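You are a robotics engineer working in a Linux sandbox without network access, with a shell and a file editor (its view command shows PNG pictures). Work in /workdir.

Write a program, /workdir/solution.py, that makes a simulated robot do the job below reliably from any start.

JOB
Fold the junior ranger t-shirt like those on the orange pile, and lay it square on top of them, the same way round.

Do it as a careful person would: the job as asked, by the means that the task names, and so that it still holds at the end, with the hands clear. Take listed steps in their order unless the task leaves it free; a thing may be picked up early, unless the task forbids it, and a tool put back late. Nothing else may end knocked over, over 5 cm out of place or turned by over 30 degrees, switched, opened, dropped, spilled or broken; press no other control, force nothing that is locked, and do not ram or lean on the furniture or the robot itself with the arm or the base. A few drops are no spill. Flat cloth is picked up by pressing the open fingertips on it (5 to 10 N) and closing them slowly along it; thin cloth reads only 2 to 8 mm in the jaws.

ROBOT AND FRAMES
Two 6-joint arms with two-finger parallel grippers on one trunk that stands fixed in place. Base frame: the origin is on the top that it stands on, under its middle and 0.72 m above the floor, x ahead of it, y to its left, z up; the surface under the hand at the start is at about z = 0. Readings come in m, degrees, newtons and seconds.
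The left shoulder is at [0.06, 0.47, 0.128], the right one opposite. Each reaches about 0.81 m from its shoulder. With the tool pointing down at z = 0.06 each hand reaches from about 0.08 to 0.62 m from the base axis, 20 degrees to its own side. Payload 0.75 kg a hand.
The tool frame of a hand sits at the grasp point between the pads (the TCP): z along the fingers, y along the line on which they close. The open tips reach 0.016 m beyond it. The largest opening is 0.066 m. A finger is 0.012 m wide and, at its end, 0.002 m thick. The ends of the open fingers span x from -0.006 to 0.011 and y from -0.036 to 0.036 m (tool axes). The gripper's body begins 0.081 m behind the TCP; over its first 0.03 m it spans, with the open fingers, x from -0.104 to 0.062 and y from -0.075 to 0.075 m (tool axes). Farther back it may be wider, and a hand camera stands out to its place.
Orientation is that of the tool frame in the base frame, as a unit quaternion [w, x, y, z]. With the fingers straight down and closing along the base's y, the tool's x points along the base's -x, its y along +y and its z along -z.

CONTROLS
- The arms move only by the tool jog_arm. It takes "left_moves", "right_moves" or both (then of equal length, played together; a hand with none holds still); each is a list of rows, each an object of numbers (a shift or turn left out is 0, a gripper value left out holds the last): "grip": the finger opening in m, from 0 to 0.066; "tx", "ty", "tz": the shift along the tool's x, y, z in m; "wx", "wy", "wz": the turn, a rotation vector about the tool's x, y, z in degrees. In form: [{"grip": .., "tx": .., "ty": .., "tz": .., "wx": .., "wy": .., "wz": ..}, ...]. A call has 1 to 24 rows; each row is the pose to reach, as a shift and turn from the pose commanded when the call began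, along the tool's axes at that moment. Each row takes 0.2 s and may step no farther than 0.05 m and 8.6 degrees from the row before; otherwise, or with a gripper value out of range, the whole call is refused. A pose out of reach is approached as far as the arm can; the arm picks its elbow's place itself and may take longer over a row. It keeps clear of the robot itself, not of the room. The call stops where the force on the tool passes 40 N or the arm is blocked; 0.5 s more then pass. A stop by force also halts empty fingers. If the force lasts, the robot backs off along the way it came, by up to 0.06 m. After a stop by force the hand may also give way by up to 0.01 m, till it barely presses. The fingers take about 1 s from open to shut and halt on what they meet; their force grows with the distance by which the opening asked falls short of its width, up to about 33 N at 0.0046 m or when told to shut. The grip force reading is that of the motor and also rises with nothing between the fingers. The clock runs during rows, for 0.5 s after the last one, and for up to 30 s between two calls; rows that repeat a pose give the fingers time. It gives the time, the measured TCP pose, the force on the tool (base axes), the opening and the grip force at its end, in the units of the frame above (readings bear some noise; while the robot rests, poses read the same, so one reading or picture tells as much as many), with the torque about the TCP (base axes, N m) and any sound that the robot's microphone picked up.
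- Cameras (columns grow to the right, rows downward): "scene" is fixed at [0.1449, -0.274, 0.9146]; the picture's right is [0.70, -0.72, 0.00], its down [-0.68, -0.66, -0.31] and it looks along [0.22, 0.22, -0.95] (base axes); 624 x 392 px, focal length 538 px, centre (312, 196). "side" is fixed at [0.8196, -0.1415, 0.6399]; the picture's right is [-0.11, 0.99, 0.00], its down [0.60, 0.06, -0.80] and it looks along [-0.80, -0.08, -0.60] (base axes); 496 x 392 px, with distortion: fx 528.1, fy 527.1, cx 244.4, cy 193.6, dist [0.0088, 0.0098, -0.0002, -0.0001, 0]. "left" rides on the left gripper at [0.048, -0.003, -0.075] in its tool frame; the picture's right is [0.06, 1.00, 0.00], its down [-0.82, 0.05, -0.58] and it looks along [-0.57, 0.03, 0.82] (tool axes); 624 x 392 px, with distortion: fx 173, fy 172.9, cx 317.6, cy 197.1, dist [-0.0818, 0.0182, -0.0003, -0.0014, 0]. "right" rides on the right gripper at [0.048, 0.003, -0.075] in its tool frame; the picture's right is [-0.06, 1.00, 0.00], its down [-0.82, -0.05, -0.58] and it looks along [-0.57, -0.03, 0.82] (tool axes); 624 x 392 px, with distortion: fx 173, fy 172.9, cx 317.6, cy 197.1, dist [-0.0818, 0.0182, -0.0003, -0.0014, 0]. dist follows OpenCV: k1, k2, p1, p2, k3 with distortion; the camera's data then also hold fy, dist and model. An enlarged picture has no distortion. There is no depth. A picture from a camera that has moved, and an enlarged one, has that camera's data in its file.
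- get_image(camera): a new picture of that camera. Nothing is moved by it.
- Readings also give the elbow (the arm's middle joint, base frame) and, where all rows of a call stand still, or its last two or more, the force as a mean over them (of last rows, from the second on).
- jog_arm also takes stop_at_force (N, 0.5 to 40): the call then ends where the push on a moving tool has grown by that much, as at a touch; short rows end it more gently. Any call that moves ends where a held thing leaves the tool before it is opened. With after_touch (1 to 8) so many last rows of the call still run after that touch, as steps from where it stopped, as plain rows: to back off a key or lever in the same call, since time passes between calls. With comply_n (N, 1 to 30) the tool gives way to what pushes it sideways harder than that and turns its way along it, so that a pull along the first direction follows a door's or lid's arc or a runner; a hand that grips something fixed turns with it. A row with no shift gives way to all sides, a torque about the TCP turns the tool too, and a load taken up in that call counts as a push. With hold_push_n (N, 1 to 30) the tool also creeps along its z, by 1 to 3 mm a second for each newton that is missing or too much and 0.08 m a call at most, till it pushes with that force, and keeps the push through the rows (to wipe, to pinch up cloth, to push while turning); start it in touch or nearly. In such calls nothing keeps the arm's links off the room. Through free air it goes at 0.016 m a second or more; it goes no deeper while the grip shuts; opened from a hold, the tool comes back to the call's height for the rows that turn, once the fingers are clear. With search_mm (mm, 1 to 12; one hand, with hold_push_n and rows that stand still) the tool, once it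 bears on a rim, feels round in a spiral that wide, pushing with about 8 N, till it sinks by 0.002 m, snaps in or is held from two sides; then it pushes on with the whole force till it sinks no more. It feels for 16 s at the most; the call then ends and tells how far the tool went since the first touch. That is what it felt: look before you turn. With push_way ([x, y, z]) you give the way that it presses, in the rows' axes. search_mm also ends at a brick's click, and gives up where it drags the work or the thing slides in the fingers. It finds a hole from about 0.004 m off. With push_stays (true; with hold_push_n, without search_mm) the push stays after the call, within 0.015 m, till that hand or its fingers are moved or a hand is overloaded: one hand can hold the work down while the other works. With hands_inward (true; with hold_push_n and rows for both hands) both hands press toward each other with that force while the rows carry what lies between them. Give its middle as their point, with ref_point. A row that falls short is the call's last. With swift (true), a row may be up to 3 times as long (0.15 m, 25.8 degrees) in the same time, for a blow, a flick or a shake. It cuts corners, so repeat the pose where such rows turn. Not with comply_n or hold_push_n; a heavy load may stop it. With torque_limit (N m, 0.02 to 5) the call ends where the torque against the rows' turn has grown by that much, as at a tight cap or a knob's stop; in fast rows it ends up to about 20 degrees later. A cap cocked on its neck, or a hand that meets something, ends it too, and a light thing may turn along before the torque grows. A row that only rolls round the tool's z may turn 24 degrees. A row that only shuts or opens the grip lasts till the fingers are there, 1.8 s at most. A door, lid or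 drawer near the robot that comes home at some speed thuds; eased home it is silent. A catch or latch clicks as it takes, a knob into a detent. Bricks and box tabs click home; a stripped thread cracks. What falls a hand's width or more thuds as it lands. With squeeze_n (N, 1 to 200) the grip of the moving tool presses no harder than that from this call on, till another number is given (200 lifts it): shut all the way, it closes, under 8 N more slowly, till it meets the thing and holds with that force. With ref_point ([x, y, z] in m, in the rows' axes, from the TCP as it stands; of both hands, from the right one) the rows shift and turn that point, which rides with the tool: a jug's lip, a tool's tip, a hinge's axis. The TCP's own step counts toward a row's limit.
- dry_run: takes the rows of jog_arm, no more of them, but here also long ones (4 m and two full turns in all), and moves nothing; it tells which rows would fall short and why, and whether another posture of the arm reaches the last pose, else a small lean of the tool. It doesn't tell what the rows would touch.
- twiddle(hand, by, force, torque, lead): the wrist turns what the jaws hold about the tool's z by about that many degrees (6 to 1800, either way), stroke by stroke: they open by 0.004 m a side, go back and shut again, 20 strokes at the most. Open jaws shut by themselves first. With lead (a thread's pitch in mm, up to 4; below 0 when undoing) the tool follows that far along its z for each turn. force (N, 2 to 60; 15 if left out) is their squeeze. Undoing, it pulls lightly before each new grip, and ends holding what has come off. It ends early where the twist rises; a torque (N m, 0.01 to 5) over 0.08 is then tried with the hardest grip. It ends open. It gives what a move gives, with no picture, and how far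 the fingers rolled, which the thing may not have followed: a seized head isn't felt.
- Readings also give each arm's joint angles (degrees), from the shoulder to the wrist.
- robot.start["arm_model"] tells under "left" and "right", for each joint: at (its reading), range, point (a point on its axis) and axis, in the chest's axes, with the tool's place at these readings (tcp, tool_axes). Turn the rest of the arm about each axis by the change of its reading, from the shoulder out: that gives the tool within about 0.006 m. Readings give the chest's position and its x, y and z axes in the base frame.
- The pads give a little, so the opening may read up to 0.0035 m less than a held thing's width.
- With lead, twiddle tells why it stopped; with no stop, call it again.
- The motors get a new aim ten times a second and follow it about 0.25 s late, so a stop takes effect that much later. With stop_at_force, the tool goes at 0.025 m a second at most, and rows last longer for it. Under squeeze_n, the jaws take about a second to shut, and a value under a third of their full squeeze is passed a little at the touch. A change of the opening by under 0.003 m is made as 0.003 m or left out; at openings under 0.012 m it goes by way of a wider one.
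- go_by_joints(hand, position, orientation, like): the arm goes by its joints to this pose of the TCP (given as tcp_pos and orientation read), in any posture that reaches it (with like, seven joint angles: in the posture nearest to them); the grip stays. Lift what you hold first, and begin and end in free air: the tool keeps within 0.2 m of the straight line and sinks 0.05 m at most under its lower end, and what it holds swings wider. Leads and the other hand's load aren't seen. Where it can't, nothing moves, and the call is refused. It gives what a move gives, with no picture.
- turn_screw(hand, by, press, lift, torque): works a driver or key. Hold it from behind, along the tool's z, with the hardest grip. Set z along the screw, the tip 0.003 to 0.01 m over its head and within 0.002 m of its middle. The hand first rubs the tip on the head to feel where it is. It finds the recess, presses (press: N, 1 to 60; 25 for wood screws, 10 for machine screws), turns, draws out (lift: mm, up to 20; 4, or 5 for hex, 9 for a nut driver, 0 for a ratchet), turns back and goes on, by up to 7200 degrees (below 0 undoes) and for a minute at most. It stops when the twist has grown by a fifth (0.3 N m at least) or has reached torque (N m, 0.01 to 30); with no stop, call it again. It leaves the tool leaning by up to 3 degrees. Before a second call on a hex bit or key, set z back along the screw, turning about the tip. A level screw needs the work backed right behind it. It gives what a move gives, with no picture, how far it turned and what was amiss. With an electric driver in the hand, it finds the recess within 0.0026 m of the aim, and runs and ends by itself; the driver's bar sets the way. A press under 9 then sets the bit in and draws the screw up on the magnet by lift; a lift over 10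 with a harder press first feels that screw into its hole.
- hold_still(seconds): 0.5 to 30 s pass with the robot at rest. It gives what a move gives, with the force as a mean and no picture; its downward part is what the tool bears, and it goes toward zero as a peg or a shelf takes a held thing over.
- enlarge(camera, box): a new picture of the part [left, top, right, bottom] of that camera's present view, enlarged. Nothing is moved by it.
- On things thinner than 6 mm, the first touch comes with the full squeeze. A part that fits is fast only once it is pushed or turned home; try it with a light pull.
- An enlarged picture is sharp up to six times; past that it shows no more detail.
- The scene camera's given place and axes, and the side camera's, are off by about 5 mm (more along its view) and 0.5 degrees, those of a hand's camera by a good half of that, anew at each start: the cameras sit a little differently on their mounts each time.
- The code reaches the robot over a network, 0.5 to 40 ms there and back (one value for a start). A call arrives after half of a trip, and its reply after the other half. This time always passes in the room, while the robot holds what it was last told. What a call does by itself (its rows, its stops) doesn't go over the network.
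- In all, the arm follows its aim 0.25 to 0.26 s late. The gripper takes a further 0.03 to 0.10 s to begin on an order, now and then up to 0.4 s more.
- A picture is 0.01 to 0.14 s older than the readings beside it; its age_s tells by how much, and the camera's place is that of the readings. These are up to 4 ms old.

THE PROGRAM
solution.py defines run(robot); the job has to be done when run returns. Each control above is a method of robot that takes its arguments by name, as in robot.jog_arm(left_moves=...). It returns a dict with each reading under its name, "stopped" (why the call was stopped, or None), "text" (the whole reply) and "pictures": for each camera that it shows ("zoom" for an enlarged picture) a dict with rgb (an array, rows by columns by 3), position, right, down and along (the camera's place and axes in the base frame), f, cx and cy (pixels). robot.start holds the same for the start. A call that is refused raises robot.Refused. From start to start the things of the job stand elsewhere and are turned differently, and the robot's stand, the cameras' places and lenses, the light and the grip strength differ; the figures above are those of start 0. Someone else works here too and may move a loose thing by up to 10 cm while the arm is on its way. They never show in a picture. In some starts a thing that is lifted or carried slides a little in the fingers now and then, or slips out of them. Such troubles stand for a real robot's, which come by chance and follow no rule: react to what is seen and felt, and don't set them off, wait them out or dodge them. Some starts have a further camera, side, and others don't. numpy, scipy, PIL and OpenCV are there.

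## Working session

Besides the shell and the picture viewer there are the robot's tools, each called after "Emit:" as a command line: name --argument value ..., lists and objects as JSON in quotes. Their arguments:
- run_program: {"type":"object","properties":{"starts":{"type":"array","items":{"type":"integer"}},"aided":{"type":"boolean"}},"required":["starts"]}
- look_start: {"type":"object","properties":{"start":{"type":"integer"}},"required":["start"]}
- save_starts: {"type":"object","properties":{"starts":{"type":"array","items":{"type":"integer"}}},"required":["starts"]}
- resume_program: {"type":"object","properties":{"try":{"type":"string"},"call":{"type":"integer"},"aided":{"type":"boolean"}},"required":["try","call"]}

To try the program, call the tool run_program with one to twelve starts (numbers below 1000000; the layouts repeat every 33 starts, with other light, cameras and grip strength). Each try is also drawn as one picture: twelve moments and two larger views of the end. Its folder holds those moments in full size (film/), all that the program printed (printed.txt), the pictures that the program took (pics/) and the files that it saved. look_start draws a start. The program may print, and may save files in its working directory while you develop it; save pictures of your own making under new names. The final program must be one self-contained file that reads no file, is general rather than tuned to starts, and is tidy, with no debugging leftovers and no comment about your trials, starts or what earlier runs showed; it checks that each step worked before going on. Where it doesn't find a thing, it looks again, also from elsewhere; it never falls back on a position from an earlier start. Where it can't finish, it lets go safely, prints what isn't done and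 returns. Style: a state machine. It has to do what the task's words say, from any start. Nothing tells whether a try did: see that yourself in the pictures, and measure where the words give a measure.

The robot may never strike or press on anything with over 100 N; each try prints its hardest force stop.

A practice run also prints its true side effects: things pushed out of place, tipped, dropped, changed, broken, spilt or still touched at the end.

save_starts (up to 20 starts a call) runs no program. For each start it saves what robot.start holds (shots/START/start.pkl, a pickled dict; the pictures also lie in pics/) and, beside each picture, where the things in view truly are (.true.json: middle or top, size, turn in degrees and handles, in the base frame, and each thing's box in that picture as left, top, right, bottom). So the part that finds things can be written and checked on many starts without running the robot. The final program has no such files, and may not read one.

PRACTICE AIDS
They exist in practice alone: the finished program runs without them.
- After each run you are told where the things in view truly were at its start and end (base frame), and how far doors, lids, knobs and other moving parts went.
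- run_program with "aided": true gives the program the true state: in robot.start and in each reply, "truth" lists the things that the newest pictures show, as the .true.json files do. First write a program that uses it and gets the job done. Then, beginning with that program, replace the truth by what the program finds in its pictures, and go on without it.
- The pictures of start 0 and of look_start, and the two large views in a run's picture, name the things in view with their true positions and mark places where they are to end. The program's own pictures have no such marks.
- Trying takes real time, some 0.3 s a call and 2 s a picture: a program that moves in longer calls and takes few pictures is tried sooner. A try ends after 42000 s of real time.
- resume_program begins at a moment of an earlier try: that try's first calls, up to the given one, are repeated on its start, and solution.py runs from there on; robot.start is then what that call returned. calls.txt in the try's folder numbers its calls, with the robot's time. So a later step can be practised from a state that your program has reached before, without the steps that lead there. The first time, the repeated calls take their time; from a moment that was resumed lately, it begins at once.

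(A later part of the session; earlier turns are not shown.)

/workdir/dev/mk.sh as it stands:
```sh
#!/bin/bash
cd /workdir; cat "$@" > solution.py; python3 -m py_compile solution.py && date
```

Emit:
run_program --starts '[119,46,42,41,111,53,70,114,115,118,120,121]' --aided true

```text
start 119: the program ran to its end; ended at 140 s after 93 calls; force stops 0; side effects: ranger pile was pushed out of place; picture: runs/023_start119/film.png
truly, at the start (base frame, m): orange t-shirt middle [0.264, -0.101, 0.002], its own corners (two of the hem, then the upper outer ends) [[0.525, -0.216, 0.002], [0.456, 0.11, 0.002], [0.099, 0.122, 0.003], [0.204, -0.372, 0.003]], the middle of its top edge [0.066, -0.143, 0.002], 100% lying open; folded orange t-shirt middle [0.306, 0.282, 0.031], turned 105.0 degrees; folded orange t-shirt middle [0.307, 0.273, 0.01], turned 103.0 degrees
truly, at the end (base frame, m): orange t-shirt middle [0.296, -0.112, 0.025], its own corners (two of the hem, then the upper outer ends) [[0.333, -0.202, 0.012], [0.299, -0.213, 0.001], [0.156, -0.146, 0.001], [0.348, -0.143, 0.001]], the middle of its top edge [0.288, -0.219, 0.023], 23% lying open; folded orange t-shirt middle [0.254, 0.114, 0.031], turned 103.0 degrees; folded orange t-shirt middle [0.254, 0.112, 0.01], turned 103.0 degrees
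MISHAP lift
MISHAP take_side
MISHAP take_side
MISHAP take_side
MISHAP take_side
Not done: the shirt is not folded on the pile; the pile is not back in its place (take_side: a hand fell short of its goal)

start 46: the program ran to its end; ended at 222 s after 133 calls; force stops 0; side effects: ranger pile was pushed out of place; picture: runs/023_start46/film.png
truly, at the start (base frame, m): orange t-shirt middle [0.264, -0.101, 0.002], its own corners (two of the hem, then the upper outer ends) [[0.525, -0.216, 0.002], [0.456, 0.11, 0.002], [0.099, 0.122, 0.003], [0.204, -0.372, 0.003]], the middle of its top edge [0.066, -0.143, 0.002], 100% lying open; folded orange t-shirt middle [0.358, 0.368, 0.031], turned 93.0 degrees; folded orange t-shirt middle [0.358, 0.363, 0.01], turned 90.0 degrees
truly, at the end (base frame, m): orange t-shirt middle [0.264, 0.123, 0.052], its own corners (two of the hem, then the upper outer ends) [[0.171, 0.078, 0.043], [0.167, 0.13, 0.043], [0.25, 0.064, 0.043], [0.222, 0.16, 0.051]], the middle of its top edge [0.154, 0.102, 0.044], 28% lying open; folded orange t-shirt middle [0.255, 0.114, 0.01], turned 101.0 degrees
Not done: the pile is not back in its place

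start 42: the program ran to its end; ended at 140 s after 93 calls; force stops 0; side effects: ranger pile was pushed out of place; picture: runs/023_start42/film.png
truly, at the start (base frame, m): orange t-shirt middle [0.264, -0.101, 0.002], its own corners (two of the hem, then the upper outer ends) [[0.525, -0.216, 0.002], [0.456, 0.11, 0.002], [0.099, 0.122, 0.003], [0.204, -0.372, 0.003]], the middle of its top edge [0.066, -0.143, 0.002], 100% lying open; folded orange t-shirt middle [0.361, 0.287, 0.031], turned 110.0 degrees; folded orange t-shirt middle [0.363, 0.282, 0.01], turned 107.0 degrees
truly, at the end (base frame, m): orange t-shirt middle [0.287, -0.139, 0.017], its own corners (two of the hem, then the upper outer ends) [[0.335, -0.22, 0.009], [0.199, -0.249, 0.002], [0.101, -0.16, 0.001], [0.36, -0.152, 0.001]], the middle of its top edge [0.304, -0.251, 0.012], 32% lying open; folded orange t-shirt middle [0.257, 0.111, 0.031], turned 103.0 degrees; folded orange t-shirt middle [0.255, 0.108, 0.01], turned 102.0 degrees
MISHAP lift
MISHAP take_side
MISHAP take_side
MISHAP take_side
MISHAP take_side
Not done: the shirt is not folded on the pile; the pile is not back in its place (take_side: a hand fell short of its goal)

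start 41: the program ran to its end; ended at 210 s after 124 calls; force stops 0; side effects: ranger pile was pushed out of place; picture: runs/023_start41/film.png
truly, at the start (base frame, m): orange t-shirt middle [0.264, -0.101, 0.002], its own corners (two of the hem, then the upper outer ends) [[0.525, -0.216, 0.002], [0.456, 0.11, 0.002], [0.099, 0.122, 0.003], [0.204, -0.372, 0.003]], the middle of its top edge [0.066, -0.143, 0.002], 100% lying open; folded orange t-shirt middle [0.36, 0.339, 0.031], turned 79.0 degrees; folded orange t-shirt middle [0.362, 0.34, 0.01], turned 77.0 degrees
truly, at the end (base frame, m): orange t-shirt middle [0.285, 0.123, 0.052], its own corners (two of the hem, then the upper outer ends) [[0.199, 0.065, 0.043], [0.196, 0.104, 0.043], [0.274, 0.065, 0.042], [0.244, 0.141, 0.051]], the middle of its top edge [0.176, 0.095, 0.047], 29% lying open; folded orange t-shirt middle [0.279, 0.119, 0.031], turned 104.0 degrees; folded orange t-shirt middle [0.278, 0.117, 0.01], turned 104.0 degrees
Not done: the pile is not back in its place

start 111: the program ran to its end; ended at 221 s after 132 calls; force stops 0; side effects: ranger pile was pushed out of place; picture: runs/023_start111/film.png
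truly, at the start (base frame, m): orange t-shirt middle [0.264, -0.101, 0.002], its own corners (two of the hem, then the upper outer ends) [[0.525, -0.216, 0.002], [0.456, 0.11, 0.002], [0.099, 0.122, 0.003], [0.204, -0.372, 0.003]], the middle of its top edge [0.066, -0.143, 0.002], 100% lying open; folded orange t-shirt middle [0.335, 0.38, 0.031], turned 92.0 degrees; folded orange t-shirt middle [0.336, 0.377, 0.01], turned 89.0 degrees
truly, at the end (base frame, m): orange t-shirt middle [0.261, 0.125, 0.052], its own corners (two of the hem, then the upper outer ends) [[0.176, 0.089, 0.043], [0.173, 0.121, 0.043], [0.239, 0.069, 0.043], [0.223, 0.161, 0.051]], the middle of its top edge [0.149, 0.102, 0.043], 29% lying open; folded orange t-shirt middle [0.254, 0.115, 0.031], turned 100.0 degrees; folded orange t-shirt middle [0.253, 0.112, 0.01], turned 101.0 degrees
Not done: the pile is not back in its place

start 53: the program ran to its end; ended at 136 s after 93 calls; force stops 0; side effects: ranger pile was pushed out of place; picture: runs/023_start53/film.png
truly, at the start (base frame, m): orange t-shirt middle [0.264, -0.101, 0.002], its own corners (two of the hem, then the upper outer ends) [[0.525, -0.216, 0.002], [0.456, 0.11, 0.002], [0.099, 0.122, 0.003], [0.204, -0.372, 0.003]], the middle of its top edge [0.066, -0.143, 0.002], 100% lying open; folded orange t-shirt middle [0.306, 0.282, 0.031], turned 105.0 degrees; folded orange t-shirt middle [0.307, 0.273, 0.01], turned 103.0 degrees
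truly, at the end (base frame, m): orange t-shirt middle [0.295, -0.102, 0.026], its own corners (two of the hem, then the upper outer ends) [[0.292, -0.196, 0.017], [0.309, -0.204, 0.002], [0.214, -0.129, 0.001], [0.327, -0.124, 0.018]], the middle of its top edge [0.256, -0.203, 0.012], 17% lying open; folded orange t-shirt middle [0.251, 0.115, 0.031], turned 101.0 degrees; folded orange t-shirt middle [0.25, 0.112, 0.01], turned 101.0 degrees
MISHAP lift
MISHAP take_side
MISHAP take_side
MISHAP take_side
MISHAP take_side
Not done: the shirt is not folded on the pile; the pile is not back in its place (take_side: a hand fell short of its goal)

start 70: the program ran to its end; ended at 218 s after 132 calls; force stops 0; side effects: ranger pile was pushed out of place; picture: runs/023_start70/film.png
truly, at the start (base frame, m): orange t-shirt middle [0.264, -0.101, 0.002], its own corners (two of the hem, then the upper outer ends) [[0.525, -0.216, 0.002], [0.456, 0.11, 0.002], [0.099, 0.122, 0.003], [0.204, -0.372, 0.003]], the middle of its top edge [0.066, -0.143, 0.002], 100% lying open; folded orange t-shirt middle [0.335, 0.336, 0.031], turned 100.0 degrees; folded orange t-shirt middle [0.335, 0.326, 0.01], turned 98.0 degrees
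truly, at the end (base frame, m): orange t-shirt middle [0.256, 0.12, 0.052], its own corners (two of the hem, then the upper outer ends) [[0.175, 0.085, 0.043], [0.165, 0.122, 0.044], [0.227, 0.057, 0.043], [0.219, 0.165, 0.051]], the middle of its top edge [0.143, 0.087, 0.04], 29% lying open; folded orange t-shirt middle [0.256, 0.113, 0.031], turned 103.0 degrees; folded orange t-shirt middle [0.255, 0.111, 0.01], turned 102.0 degrees
Not done: the pile is not back in its place

start 114: the program ran to its end; ended at 192 s after 116 calls; force stops 0; side effects: ranger pile was pushed out of place; picture: runs/023_start114/film.png
truly, at the start (base frame, m): orange t-shirt middle [0.264, -0.101, 0.002], its own corners (two of the hem, then the upper outer ends) [[0.525, -0.216, 0.002], [0.456, 0.11, 0.002], [0.099, 0.122, 0.003], [0.204, -0.372, 0.003]], the middle of its top edge [0.066, -0.143, 0.002], 100% lying open; folded orange t-shirt middle [0.29, 0.304, 0.031], turned 71.0 degrees; folded orange t-shirt middle [0.292, 0.298, 0.01], turned 69.0 degrees
truly, at the end (base frame, m): orange t-shirt middle [0.283, 0.128, 0.052], its own corners (two of the hem, then the upper outer ends) [[0.193, 0.081, 0.043], [0.204, 0.107, 0.043], [0.273, 0.069, 0.043], [0.245, 0.163, 0.051]], the middle of its top edge [0.173, 0.093, 0.051], 28% lying open; folded orange t-shirt middle [0.278, 0.12, 0.01], turned 104.0 degrees
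Not done: the pile is not back in its place

start 115: the program ran to its end; ended at 213 s after 131 calls; force stops 0; side effects: ranger pile was pushed out of place; picture: runs/023_start115/film.png
truly, at the start (base frame, m): orange t-shirt middle [0.264, -0.101, 0.002], its own corners (two of the hem, then the upper outer ends) [[0.525, -0.216, 0.002], [0.456, 0.11, 0.002], [0.099, 0.122, 0.003], [0.204, -0.372, 0.003]], the middle of its top edge [0.066, -0.143, 0.002], 100% lying open; folded orange t-shirt middle [0.338, 0.371, 0.031], turned 71.0 degrees; folded orange t-shirt middle [0.34, 0.365, 0.01], turned 68.0 degrees
truly, at the end (base frame, m): orange t-shirt middle [0.26, 0.12, 0.052], its own corners (two of the hem, then the upper outer ends) [[0.166, 0.067, 0.043], [0.164, 0.115, 0.043], [0.246, 0.068, 0.043], [0.23, 0.161, 0.051]], the middle of its top edge [0.152, 0.085, 0.051], 29% lying open; folded orange t-shirt middle [0.253, 0.117, 0.031], turned 103.0 degrees; folded orange t-shirt middle [0.251, 0.113, 0.01], turned 103.0 degrees
Not done: the pile is not back in its place

start 118: the program ran to its end; ended at 216 s after 129 calls; force stops 0; side effects: ranger pile was pushed out of place; picture: runs/023_start118/film.png
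truly, at the start (base frame, m): orange t-shirt middle [0.264, -0.101, 0.002], its own corners (two of the hem, then the upper outer ends) [[0.525, -0.216, 0.002], [0.456, 0.11, 0.002], [0.099, 0.122, 0.003], [0.204, -0.372, 0.003]], the middle of its top edge [0.066, -0.143, 0.002], 100% lying open; folded orange t-shirt middle [0.343, 0.284, 0.031], turned 111.0 degrees; folded orange t-shirt middle [0.346, 0.28, 0.01], turned 108.0 degrees
truly, at the end (base frame, m): orange t-shirt middle [0.265, 0.121, 0.052], its own corners (two of the hem, then the upper outer ends) [[0.179, 0.081, 0.043], [0.184, 0.11, 0.043], [0.252, 0.061, 0.043], [0.222, 0.16, 0.051]], the middle of its top edge [0.151, 0.095, 0.043], 28% lying open; folded orange t-shirt middle [0.257, 0.115, 0.031], turned 104.0 degrees; folded orange t-shirt middle [0.256, 0.113, 0.01], turned 103.0 degrees
Not done: the pile is not back in its place

start 120: the program ran to its end; ended at 220 s after 131 calls; force stops 0; side effects: ranger pile was pushed out of place; picture: runs/023_start120/film.png
truly, at the start (base frame, m): orange t-shirt middle [0.264, -0.101, 0.002], its own corners (two of the hem, then the upper outer ends) [[0.525, -0.216, 0.002], [0.456, 0.11, 0.002], [0.099, 0.122, 0.003], [0.204, -0.372, 0.003]], the middle of its top edge [0.066, -0.143, 0.002], 100% lying open; folded orange t-shirt middle [0.38, 0.366, 0.031], turned 96.0 degrees; folded orange t-shirt middle [0.38, 0.359, 0.01], turned 94.0 degrees
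truly, at the end (base frame, m): orange t-shirt middle [0.26, 0.118, 0.052], its own corners (two of the hem, then the upper outer ends) [[0.186, 0.093, 0.043], [0.168, 0.107, 0.043], [0.247, 0.049, 0.043], [0.218, 0.152, 0.051]], the middle of its top edge [0.143, 0.089, 0.041], 28% lying open; folded orange t-shirt middle [0.262, 0.117, 0.031], turned 104.0 degrees; folded orange t-shirt middle [0.262, 0.115, 0.01], turned 104.0 degrees
Not done: the shirt is not seen to lie smooth and square on the pile; the pile is not back in its place

start 121: the program ran to its end; ended at 215 s after 129 calls; force stops 0; side effects: ranger pile was pushed out of place; picture: runs/023_start121/film.png
truly, at the start (base frame, m): orange t-shirt middle [0.264, -0.101, 0.002], its own corners (two of the hem, then the upper outer ends) [[0.525, -0.216, 0.002], [0.456, 0.11, 0.002], [0.099, 0.122, 0.003], [0.204, -0.372, 0.003]], the middle of its top edge [0.066, -0.143, 0.002], 100% lying open; folded orange t-shirt middle [0.318, 0.295, 0.031], turned 104.0 degrees; folded orange t-shirt middle [0.319, 0.286, 0.01], turned 101.0 degrees
truly, at the end (base frame, m): orange t-shirt middle [0.268, 0.115, 0.052], its own corners (two of the hem, then the upper outer ends) [[0.179, 0.043, 0.043], [0.183, 0.096, 0.043], [0.26, 0.055, 0.043], [0.23, 0.151, 0.051]], the middle of its top edge [0.16, 0.083, 0.046], 28% lying open; folded orange t-shirt middle [0.258, 0.111, 0.031], turned 106.0 degrees; folded orange t-shirt middle [0.259, 0.112, 0.01], turned 105.0 degrees
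Not done: the pile is not back in its place
```

```bash
cd /workdir/dev && ./mk.sh dev/main_021.py; for s in 119 42 53; do echo == $s; sed -n '/STATE take_side/,$p' /workdir/runs/023_start$s/log.txt | cut -c1-230 | grep -v "^  File\|^    \(self\|raise\|state\|return\|_\|try\)" | head -${N:-42}; done
```

```text
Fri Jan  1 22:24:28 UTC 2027
== 119
STATE take_side
[ 621 102] take_side  | l [0.295 0.503 0.301] e[-5  3  1] F[-5 -2 -6] w66.0 d-4 | r [ 0.332 -0.52   0.217] e[ 2  0 -3] F[4 0 0] w65.8 d-1
[ 623 105] take_side  | l [0.261 0.096 0.336] e[-3  4  6] F[ -7  10 -10] w66.0 d-4
  LOC [19, 20] c[0.259 0.114] h13.3 L0.216 W0.170 t0.042 sup1.00 sh0.76 0.1s [([0.254, 0.114], 103.0), ([0.254, 0.112], 103.0)]
  LOC [19] c[ 0.269 -0.138] h88.1 L0.228 W0.318 t0.010 sup0.77 sh0.66 0.1s [([0.267, -0.127], None)]
[ 626 108] take_side  | l [0.361 0.021 0.228] e[-4  2  8] F[-10  14  -7] w66.0 d-4
[ 629 111] take_side  | l [ 0.362 -0.006  0.14 ] e[ 1  2 10] F[-4  6  0] w66.0 d-4 | r [ 0.35  -0.256  0.129] e[-1 -3 -1] F[-8 -5 -2] w65.8 d-1
  LOC [21, 22, 23] c[ 0.268 -0.14 ] h87.4 L0.228 W0.319 t0.010 sup0.81 sh0.56 0.1s [([0.267, -0.127], None)]
  LOC [21, 22, 23] c[0.261 0.116] h14.3 L0.211 W0.170 t0.042 sup0.83 sh0.85 0.1s [([0.254, 0.114], 103.0), ([0.254, 0.112], 103.0)]
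[ 637 113] take_side  | l [ 0.362 -0.043  0.044] e[ 2  0 12] F[1 0 3] w60.1 d-4 | r [ 0.357 -0.219  0.035] e[ 5 -1  4] F[1 2 5] w59.8 d-1
[ 666 115] take_side  | l [ 0.362 -0.047  0.02 ] e F[-1  1  5] w60.1 d-4 | r [ 0.359 -0.213  0.021] e F[ 0 -3 16] w60.1 d-1
[ 689 116] take_side  | l [ 0.363 -0.049  0.019] e F[-6 11  9] w60.1 d-4 | r [ 0.359 -0.213  0.021] e F[-2 -3 12] w60.1 d-1
[ 862 123] take_side  | l [ 0.359 -0.055  0.019] e F[-7  9 12] w7.8 d-5 | r [ 0.356 -0.208  0.019] e F[-5 -3 11] w6.8 d1
[ 883 124] take_side  | l [ 0.357 -0.047  0.032] e[ -3  -2 -32] F[ 1  0 -4] w7.5 d-5 | r [ 0.349 -0.215  0.047] e[ -2   1 -17] F[ 0  1 -7] w6.5 d1
STATE lift
[ 917 126] lift  | l [ 0.312 -0.02   0.225] e[  24  -13 -178] F[  8 -14   4] w7.5 d-5 | r [ 0.303 -0.181  0.252] e[  17  -11 -153] F[ 0  0 -6] w6.5 d1
   ODD ['left hand out of reach, approached as far as the arm can: row 7 (row 7: joint 6 at its end (1 is at the shoulder); short by 0.034 m and 2.0 degrees)']
  MISHAP                       ^^^^^^^^^^^^^^^^^^^^^^^^^^^^^^^^^^^^^^^^^^^^^^^^^^^^^^^^^^^^^^^^^^
    ~~~~~~~~~~~~~~~^^^^^^^^^^^^^^^^^^^^^^^^^^^^^^^^^^^^^^^^^^^^
    ~~~~~~~~~^^^^^^^^
         ~~~~~^^^^^^^^^^^^^^
<run_path>.Trouble: a hand fell short of its goal

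[ 948 128] lift  | l [ 0.312 -0.022  0.115] e[ 0 -3 17] F[ 1 -2  4] w7.5 d-5 | r [ 0.304 -0.18   0.138] e[ 1  1 14] F[0 1 4] w6.5 d1
[ 965 129] lift  | l [ 0.312 -0.022  0.114] e F[-1  1  3] w40.6 d-5 | r [ 0.304 -0.179  0.138] e F[1 1 5] w40.6 d1
[ 976 130] lift  | l [ 0.308 -0.01   0.213] e[-1  0 -3] F[ 0 -3 -5] w40.6 d-5
[ 977 132] lift  | r [ 0.3   -0.189  0.244] e[-3  2  1] F[ 0  2 -6] w40.6 d1
STATE take_side
[ 978 133] take_side  | l [ 0.31  -0.006  0.219] e[  10 -506  -81] F[  9 -16   5] w66.0 d-5 | r [ 0.304 -0.203  0.248] e[-26 317  28] F[7 7 3] w66.0 d1
   ODD ['left hand out of reach, approached as far as the arm can: row 1 (row 1: joint 6 at its end (1 is at the shoulder); short by 0.019 m and 6.0 degrees)']
  MISHAP .left.reach(PARKED["left"], -90, 15)],
    ~~~~~~~~~~~~~~~^^^^^^^^^^^^^^^^^^^^^^^^^^^^^^^^^^^^^^^^^^^^^^^^^^^^^^^^^^^^^^^^^
                    right=[self.right.reach(PARKED["right"], 60)])
                    ^^^^^^^^^^^^^^^^^^^^^^^^^^^^^^^^^^^^^^^^^^^^^^
    ~~~~~~~~~^^^^^^^^
         ~~~~~^^^^^^^^^^^^^^
<run_path>.Trouble: a hand fell short of its goal

[ 979 134] take_side  | l [ 0.31  -0.006  0.219] e F[  9 -16   6] w40.0 d-5 | r [ 0.304 -0.203  0.248] e F[6 7 3] w40.0 d1
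STATE take_side
[ 980 135] take_side  | l [ 0.311 -0.003  0.219] e[  11 -503  -81] F[  9 -16   5] w66.0 d-5 | r [ 0.306 -0.218  0.247] e[-24 302  27] F[8 6 3] w66.0 d1
   ODD ['left hand out of reach, approached as far as the arm can: row 1 (row 1: joint 6 at its end (1 is at the shoulder); short by 0.019 m and 7.0 degrees)']
== 42
STATE take_side
[ 681 108] take_side  | l [0.297 0.498 0.302] e[-3 -2  2] F[-7 -1 -7] w65.5 d-1 | r [ 0.327 -0.52   0.218] e[-3  0 -2] F[-2  1 -3] w65.9 d1
[ 683 110] take_side  | l [0.258 0.096 0.337] e[-4  5  7] F[ -6  12 -11] w65.5 d-1
  LOC [19, 20] c[0.261 0.113] h12.5 L0.211 W0.172 t0.042 sup0.93 sh0.72 0.1s [([0.257, 0.111], 103.0), ([0.255, 0.108], 102.0)]
  LOC [19] c[ 0.266 -0.145] h85.5 L0.228 W0.329 t0.010 sup0.87 sh0.81 0.1s [([0.268, -0.135], None)]
[ 686 113] take_side  | l [0.365 0.007 0.226] e[-4  0  6] F[-11  15  -8] w65.5 d-1
[ 689 116] take_side  | l [ 0.365 -0.018  0.142] e[ 0  0 12] F[-3  4  2] w65.5 d-1 | r [ 0.338 -0.266  0.127] e[-6 -4 -3] F[-6 -4  0] w65.9 d1
  LOC [21, 22, 23] c[ 0.265 -0.144] h85.5 L0.227 W0.332 t0.010 sup0.89 sh0.68 0.2s [([0.268, -0.135], None)]
  LOC [21, 22, 23] c[0.261 0.116] h13.5 L0.210 W0.170 t0.042 sup0.85 sh0.86 0.1s [([0.257, 0.111], 103.0), ([0.255, 0.108], 102.0)]
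[ 694 118] take_side  | l [ 0.363 -0.055  0.046] e[ 1 -2 14] F[ 2 -2  4] w59.7 d-1 | r [ 0.347 -0.23   0.036] e[ 0 -1  4] F[2 0 5] w60.0 d1
[ 717 120] take_side  | l [ 0.363 -0.059  0.02 ] e F[-6 10  4] w59.7 d-1 | r [ 0.35  -0.226  0.021] e F[-2 -2 18] w60.2 d1
[ 736 121] take_side  | l [ 0.364 -0.063  0.019] e F[-7 14 11] w59.7 d-1 | r [ 0.35  -0.226  0.021] e F[-2 -3 10] w60.0 d1
[ 783 124] take_side  | l [ 0.362 -0.068  0.02 ] e F[-1  2 13] w7.2 d-1 | r [ 0.347 -0.222  0.019] e F[-4 -2 10] w6.5 d3
[ 801 124] take_side  | l [ 0.355 -0.06   0.031] e[ -8  -5 -32] F[ 1 -3 -6] w7.2 d-1 | r [ 0.341 -0.228  0.048] e[ -6  -1 -16] F[ 0  2 -7] w6.3 d3
STATE lift
[ 837 126] lift  | l [ 0.327 -0.04   0.158] e[  35  -23 -245] F[ 0 -2 -6] w7.0 d-1 | r [ 0.307 -0.201  0.186] e[  24  -21 -219] F[ 1  2 -6] w6.3 d3
   ODD ['left hand out of reach, approached as far as the arm can: row 5 (row 5: joint 6 at its end (1 is at the shoulder); short by 0.034 m and 3.0 degrees)']
  MISHAP                       ^^^^^^^^^^^^^^^^^^^^^^^^^^^^^^^^^^^^^^^^^^^^^^^^^^^^^^^^^^^^^^^^^^
    ~~~~~~~~~~~~~~~^^^^^^^^^^^^^^^^^^^^^^^^^^^^^^^^^^^^^^^^^^^^
    ~~~~~~~~~^^^^^^^^
         ~~~~~^^^^^^^^^^^^^^
<run_path>.Trouble: a hand fell short of its goal

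[ 869 127] lift  | l [ 0.326 -0.042  0.103] e[ 0 -2  5] F[  9 -20   2] w7.0 d-1 | r [ 0.309 -0.201  0.14 ] e[ 2  0 14] F[2 2 4] w6.3 d3
[ 889 129] lift  | l [ 0.327 -0.041  0.103] e F[  7 -14   1] w40.1 d-1 | r [ 0.309 -0.201  0.14 ] e F[-1  0  2] w40.3 d3
[ 902 130] lift  | l [ 0.326 -0.028  0.233] e[ 1  5 16] F[-7 15 -6] w40.1 d-1
[ 903 132] lift  | r [ 0.305 -0.212  0.246] e[-1  0  2] F[ 0  1 -5] w40.3 d3
STATE take_side
[ 904 133] take_side  | l [ 0.327 -0.03   0.223] e[  27 -530  -77] F[  8 -14   6] w65.9 d-1 | r [ 0.308 -0.224  0.249] e[-22 296  29] F[8 7 3] w65.9 d3
   ODD ['left hand out of reach, approached as far as the arm can: row 1 (row 1: joint 6 at its end (1 is at the shoulder); short by 0.022 m and 8.0 degrees)']
  MISHAP .left.reach(PARKED["left"], -90, 15)],
    ~~~~~~~~~~~~~~~^^^^^^^^^^^^^^^^^^^^^^^^^^^^^^^^^^^^^^^^^^^^^^^^^^^^^^^^^^^^^^^^^
                    right=[self.right.reach(PARKED["right"], 60)])
                    ^^^^^^^^^^^^^^^^^^^^^^^^^^^^^^^^^^^^^^^^^^^^^^
    ~~~~~~~~~^^^^^^^^
         ~~~~~^^^^^^^^^^^^^^
<run_path>.Trouble: a hand fell short of its goal

[ 905 134] take_side  | l [ 0.326 -0.028  0.234] e F[-7 14 -7] w40.1 d-1 | r [ 0.308 -0.225  0.249] e F[6 7 3] w40.1 d3
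STATE take_side
[ 906 136] take_side  | l [ 0.327 -0.029  0.219] e[  27 -529  -81] F[ 5 -9  0] w65.9 d-1 | r [ 0.308 -0.238  0.247] e[-22 282  27] F[6 5 2] w65.9 d3
   ODD ['left hand out of reach, approached as far as the arm can: row 1 (row 1: joint 6 at its end (1 is at the shoulder); short by 0.023 m and 7.0 degrees)']
== 53
STATE take_side
[ 587 102] take_side  | l [0.294 0.506 0.3  ] e[-6  6  0] F[-5 -2 -7] w66.1 d-2 | r [ 0.329 -0.521  0.219] e[-1 -1 -1] F[-1  1 -4] w66.1 d3
[ 590 104] take_side  | l [0.253 0.097 0.335] e[-5  3  5] F[ -5  11 -10] w66.1 d-2
  LOC [19, 20] c[0.256 0.115] h11.9 L0.214 W0.172 t0.042 sup0.99 sh0.73 0.1s [([0.251, 0.115], 101.0), ([0.25, 0.112], 101.0)]
  LOC [19] c[ 0.272 -0.138] h87.7 L0.225 W0.329 t0.010 sup0.76 sh0.73 0.1s [([0.269, -0.129], None)]
[ 595 107] take_side  | l [0.364 0.023 0.226] e[-4  5  6] F[-10  12  -5] w66.1 d-2
[ 597 110] take_side  | l [ 0.366 -0.006  0.142] e[ 0  4 12] F[ 2 -1  4] w66.1 d-2 | r [ 0.349 -0.259  0.13 ] e[-5 -5  0] F[-6 -4 -2] w66.1 d3
  LOC [21, 22, 23] c[ 0.272 -0.138] h87.4 L0.225 W0.332 t0.010 sup0.81 sh0.60 0.2s [([0.269, -0.129], None)]
  LOC [21, 22, 23] c[0.259 0.117] h13.1 L0.210 W0.170 t0.042 sup0.85 sh0.83 0.1s [([0.251, 0.115], 101.0), ([0.25, 0.112], 101.0)]
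[ 604 112] take_side  | l [ 0.364 -0.041  0.044] e[-1  4 12] F[ 1 -2  4] w59.9 d-2 | r [ 0.358 -0.223  0.039] e[ 2 -3  7] F[2 1 4] w59.9 d3
[ 627 114] take_side  | l [ 0.365 -0.045  0.02 ] e F[-4  7  7] w59.9 d-2 | r [ 0.359 -0.216  0.021] e F[-1 -3 15] w60.2 d3
[ 651 115] take_side  | l [ 0.365 -0.047  0.02 ] e F[-7 11 10] w59.9 d-2 | r [ 0.359 -0.216  0.021] e F[-1 -2 12] w60.2 d3
[ 708 118] take_side  | l [ 0.362 -0.053  0.019] e F[-6  9 11] w7.0 d-2 | r [ 0.357 -0.211  0.02 ] e F[-2  0 12] w5.9 d5
[ 727 119] take_side  | l [ 0.357 -0.046  0.03 ] e[ -7   1 -35] F[ 2 -4 -6] w6.7 d-2 | r [ 0.351 -0.217  0.046] e[ -4   1 -18] F[-1  1 -7] w5.6 d5
STATE lift
[ 767 121] lift  | l [ 0.302 -0.011  0.267] e[  12   -7 -136] F[ 2 -2 -5] w6.4 d-2 | r [ 0.293 -0.181  0.288] e[   6   -9 -117] F[-2 -1 -7] w5.6 d5
   ODD ['left hand out of reach, approached as far as the arm can: row 8 (row 8: joint 6 at its end (1 is at the shoulder); short by 0.023 m and 2.0 degrees)']
  MISHAP                       ^^^^^^^^^^^^^^^^^^^^^^^^^^^^^^^^^^^^^^^^^^^^^^^^^^^^^^^^^^^^^^^^^^
    ~~~~~~~~~~~~~~~^^^^^^^^^^^^^^^^^^^^^^^^^^^^^^^^^^^^^^^^^^^^
    ~~~~~~~~~^^^^^^^^
         ~~~~~^^^^^^^^^^^^^^
<run_path>.Trouble: a hand fell short of its goal

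[ 806 123] lift  | l [ 0.305 -0.012  0.117] e[ 3 -1 19] F[ 0 -2  4] w6.4 d-2 | r [ 0.295 -0.179  0.131] e[ 2  2 13] F[1 1 5] w5.6 d5
[ 829 125] lift  | l [ 0.306 -0.012  0.115] e F[-2  6  0] w40.3 d-2 | r [ 0.294 -0.179  0.129] e F[4 3 4] w39.5 d5
[ 839 126] lift  | l [0.299 0.003 0.215] e[3 5 0] F[ 1 -1 -6] w40.3 d-2
[ 840 128] lift  | r [ 0.293 -0.188  0.235] e[ 0  3 -2] F[ 1  0 -5] w39.5 d5
STATE take_side
[ 842 129] take_side  | l [0.299 0.002 0.217] e[  -1 -498  -83] F[ 2 -3 -2] w66.1 d-2 | r [ 0.297 -0.2    0.239] e[-33 320  19] F[8 7 3] w65.5 d5
   ODD ['left hand out of reach, approached as far as the arm can: row 1 (row 1: joint 6 at its end (1 is at the shoulder); short by 0.022 m and 8.0 degrees)']
  MISHAP .left.reach(PARKED["left"], -90, 15)],
    ~~~~~~~~~~~~~~~^^^^^^^^^^^^^^^^^^^^^^^^^^^^^^^^^^^^^^^^^^^^^^^^^^^^^^^^^^^^^^^^^
                    right=[self.right.reach(PARKED["right"], 60)])
                    ^^^^^^^^^^^^^^^^^^^^^^^^^^^^^^^^^^^^^^^^^^^^^^
    ~~~~~~~~~^^^^^^^^
         ~~~~~^^^^^^^^^^^^^^
<run_path>.Trouble: a hand fell short of its goal

[ 842 130] take_side  | l [0.299 0.003 0.217] e F[ 2 -4 -3] w40.0 d-2 | r [ 0.296 -0.201  0.239] e F[2 3 0] w39.5 d5
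STATE take_side
[ 843 132] take_side  | l [0.298 0.004 0.22 ] e[  -2 -496  -80] F[  9 -17   5] w66.1 d-2 | r [ 0.298 -0.215  0.239] e[-32 305  19] F[6 7 2] w65.5 d5
   ODD ['left hand out of reach, approached as far as the arm can: row 1 (row 1: joint 6 at its end (1 is at the shoulder); short by 0.019 m and 7.0 degrees)']
```

```bash
cd /workdir/dev && for s in 46 41 111 70 114 115 118 120 121; do echo == $s $(grep -E "TW|PLEAT|OVER" /workdir/runs/023_start$s/log.txt | tr -d '\n' | tr -s ' '); done
```

```text
== 46 TW 22 PLEAT 0.1 OVER [-0. 0.004 0.012 -0. ] TW 22 PLEAT 0.1 OVER [ 0.002 0.003 0.011 -0. ] TW -14 PLEAT 0.11 OVER [ 0.003 0.008 0.011 -0. ] TW -20 PLEAT 0.09 OVER [ 0.003 0.01 0.007 -0. ] OVER [0.006 0.013 0.005 0.009] PLEAT 0.08 PLEAT 0.1
== 41 TW 22 PLEAT 0.1 OVER [ 0.004 -0.001 -0. 0. ] TW 22 PLEAT 0.1 OVER [ 0.001 -0.001 0.003 -0.001] TW -14 PLEAT 0.14 OVER [-0.001 0.003 0.001 -0. ] TW -20 PLEAT 0.1 OVER [-0. 0.006 0. -0. ] OVER [0.004 0.013 0.014 0.011] PLEAT 0.07 PLEAT 0.08
== 111 TW 22 PLEAT 0.09 OVER [ 0.005 0.011 0.007 -0.002] TW 22 PLEAT 0.11 OVER [ 0.004 0.011 0.009 -0.001] TW -14 PLEAT 0.1 OVER [ 0.007 0.016 0.006 -0.002] TW -20 PLEAT 0.11 OVER [ 0.009 0.02 0.007 -0.001] OVER [0.007 0.016 0.008 0.003] PLEAT 0.09 PLEAT 0.1
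== 70 TW 22 PLEAT 0.1 OVER [ 0.003 0.012 0.023 -0.07 ] TW 22 PLEAT 0.11 OVER [ 0.001 0.014 0.023 -0.07 ] TW -14 PLEAT 0.1 OVER [ 0.002 0.018 0.023 -0.069] TW -20 PLEAT 0.11 OVER [ 0.002 0.018 0.024 -0.069] OVER [0.001 0.017 0.016 0.002] PLEAT 0.09 PLEAT 0.11
== 114 TW 22 PLEAT 0.09 OVER [ 0.004 0.007 0.013 -0.001] TW 22 PLEAT 0.14 OVER [-0.003 0.002 0.015 -0.001] TW -14 PLEAT 0.17 OVER [ 0.002 0.004 0.014 -0.001] TW -20 PLEAT 0.1 OVER [ 0.004 0.006 0.012 -0.001] OVER [-0.003 0.012 0.02 0.007] PLEAT 0.07 PLEAT 0.1
== 115 TW 22 PLEAT 0.1 OVER [ 0.004 0.004 -0.001 -0. ] TW 22 PLEAT 0.1 OVER [-0.001 -0.002 0.003 -0. ] TW -14 PLEAT 0.1 OVER [ 0.003 0.006 -0.001 0. ] TW -20 PLEAT 0.12 OVER [0.003 0.007 0. 0. ] OVER [0.005 0.013 0.009 0.007] PLEAT 0.08 PLEAT 0.12
== 118 TW 22 PLEAT 0.11 OVER [ 0.014 0.013 0.004 -0.067] TW 22 PLEAT 0.1 OVER [ 0.006 0.011 0.003 -0.066] TW -14 PLEAT 0.11 OVER [ 0.008 0.014 0.007 -0.066] TW -20 PLEAT 0.11 OVER [ 0.01 0.015 0.006 -0.068] OVER [0.005 0.012 0.006 0.007] PLEAT 0.09 PLEAT 0.1
== 120 TW 22 PLEAT 0.09 OVER [-0.002 0.001 0.028 0. ] TW 22 PLEAT 0.1 OVER [0.001 0.002 0.028 0. ] TW -14 PLEAT 0.15 OVER [0.001 0.006 0.027 0. ] TW -20 PLEAT 0.11 OVER [-0. 0.004 0.027 0. ] OVER [-0.002 0.011 0.032 0.006]
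== 121 TW 22 PLEAT 0.1 OVER [ 0.013 0.001 0.008 -0. ] TW 22 PLEAT 0.2 OVER [ 0.011 0.002 0.007 -0. ] TW -14 PLEAT 0.09 OVER [ 0.013 0.006 0.006 -0. ] TW -20 PLEAT 0.12 OVER [ 0.012 0.003 0.007 -0. ] OVER [0.004 0.008 0.009 0.01 ] PLEAT 0.04 PLEAT 0.08
```

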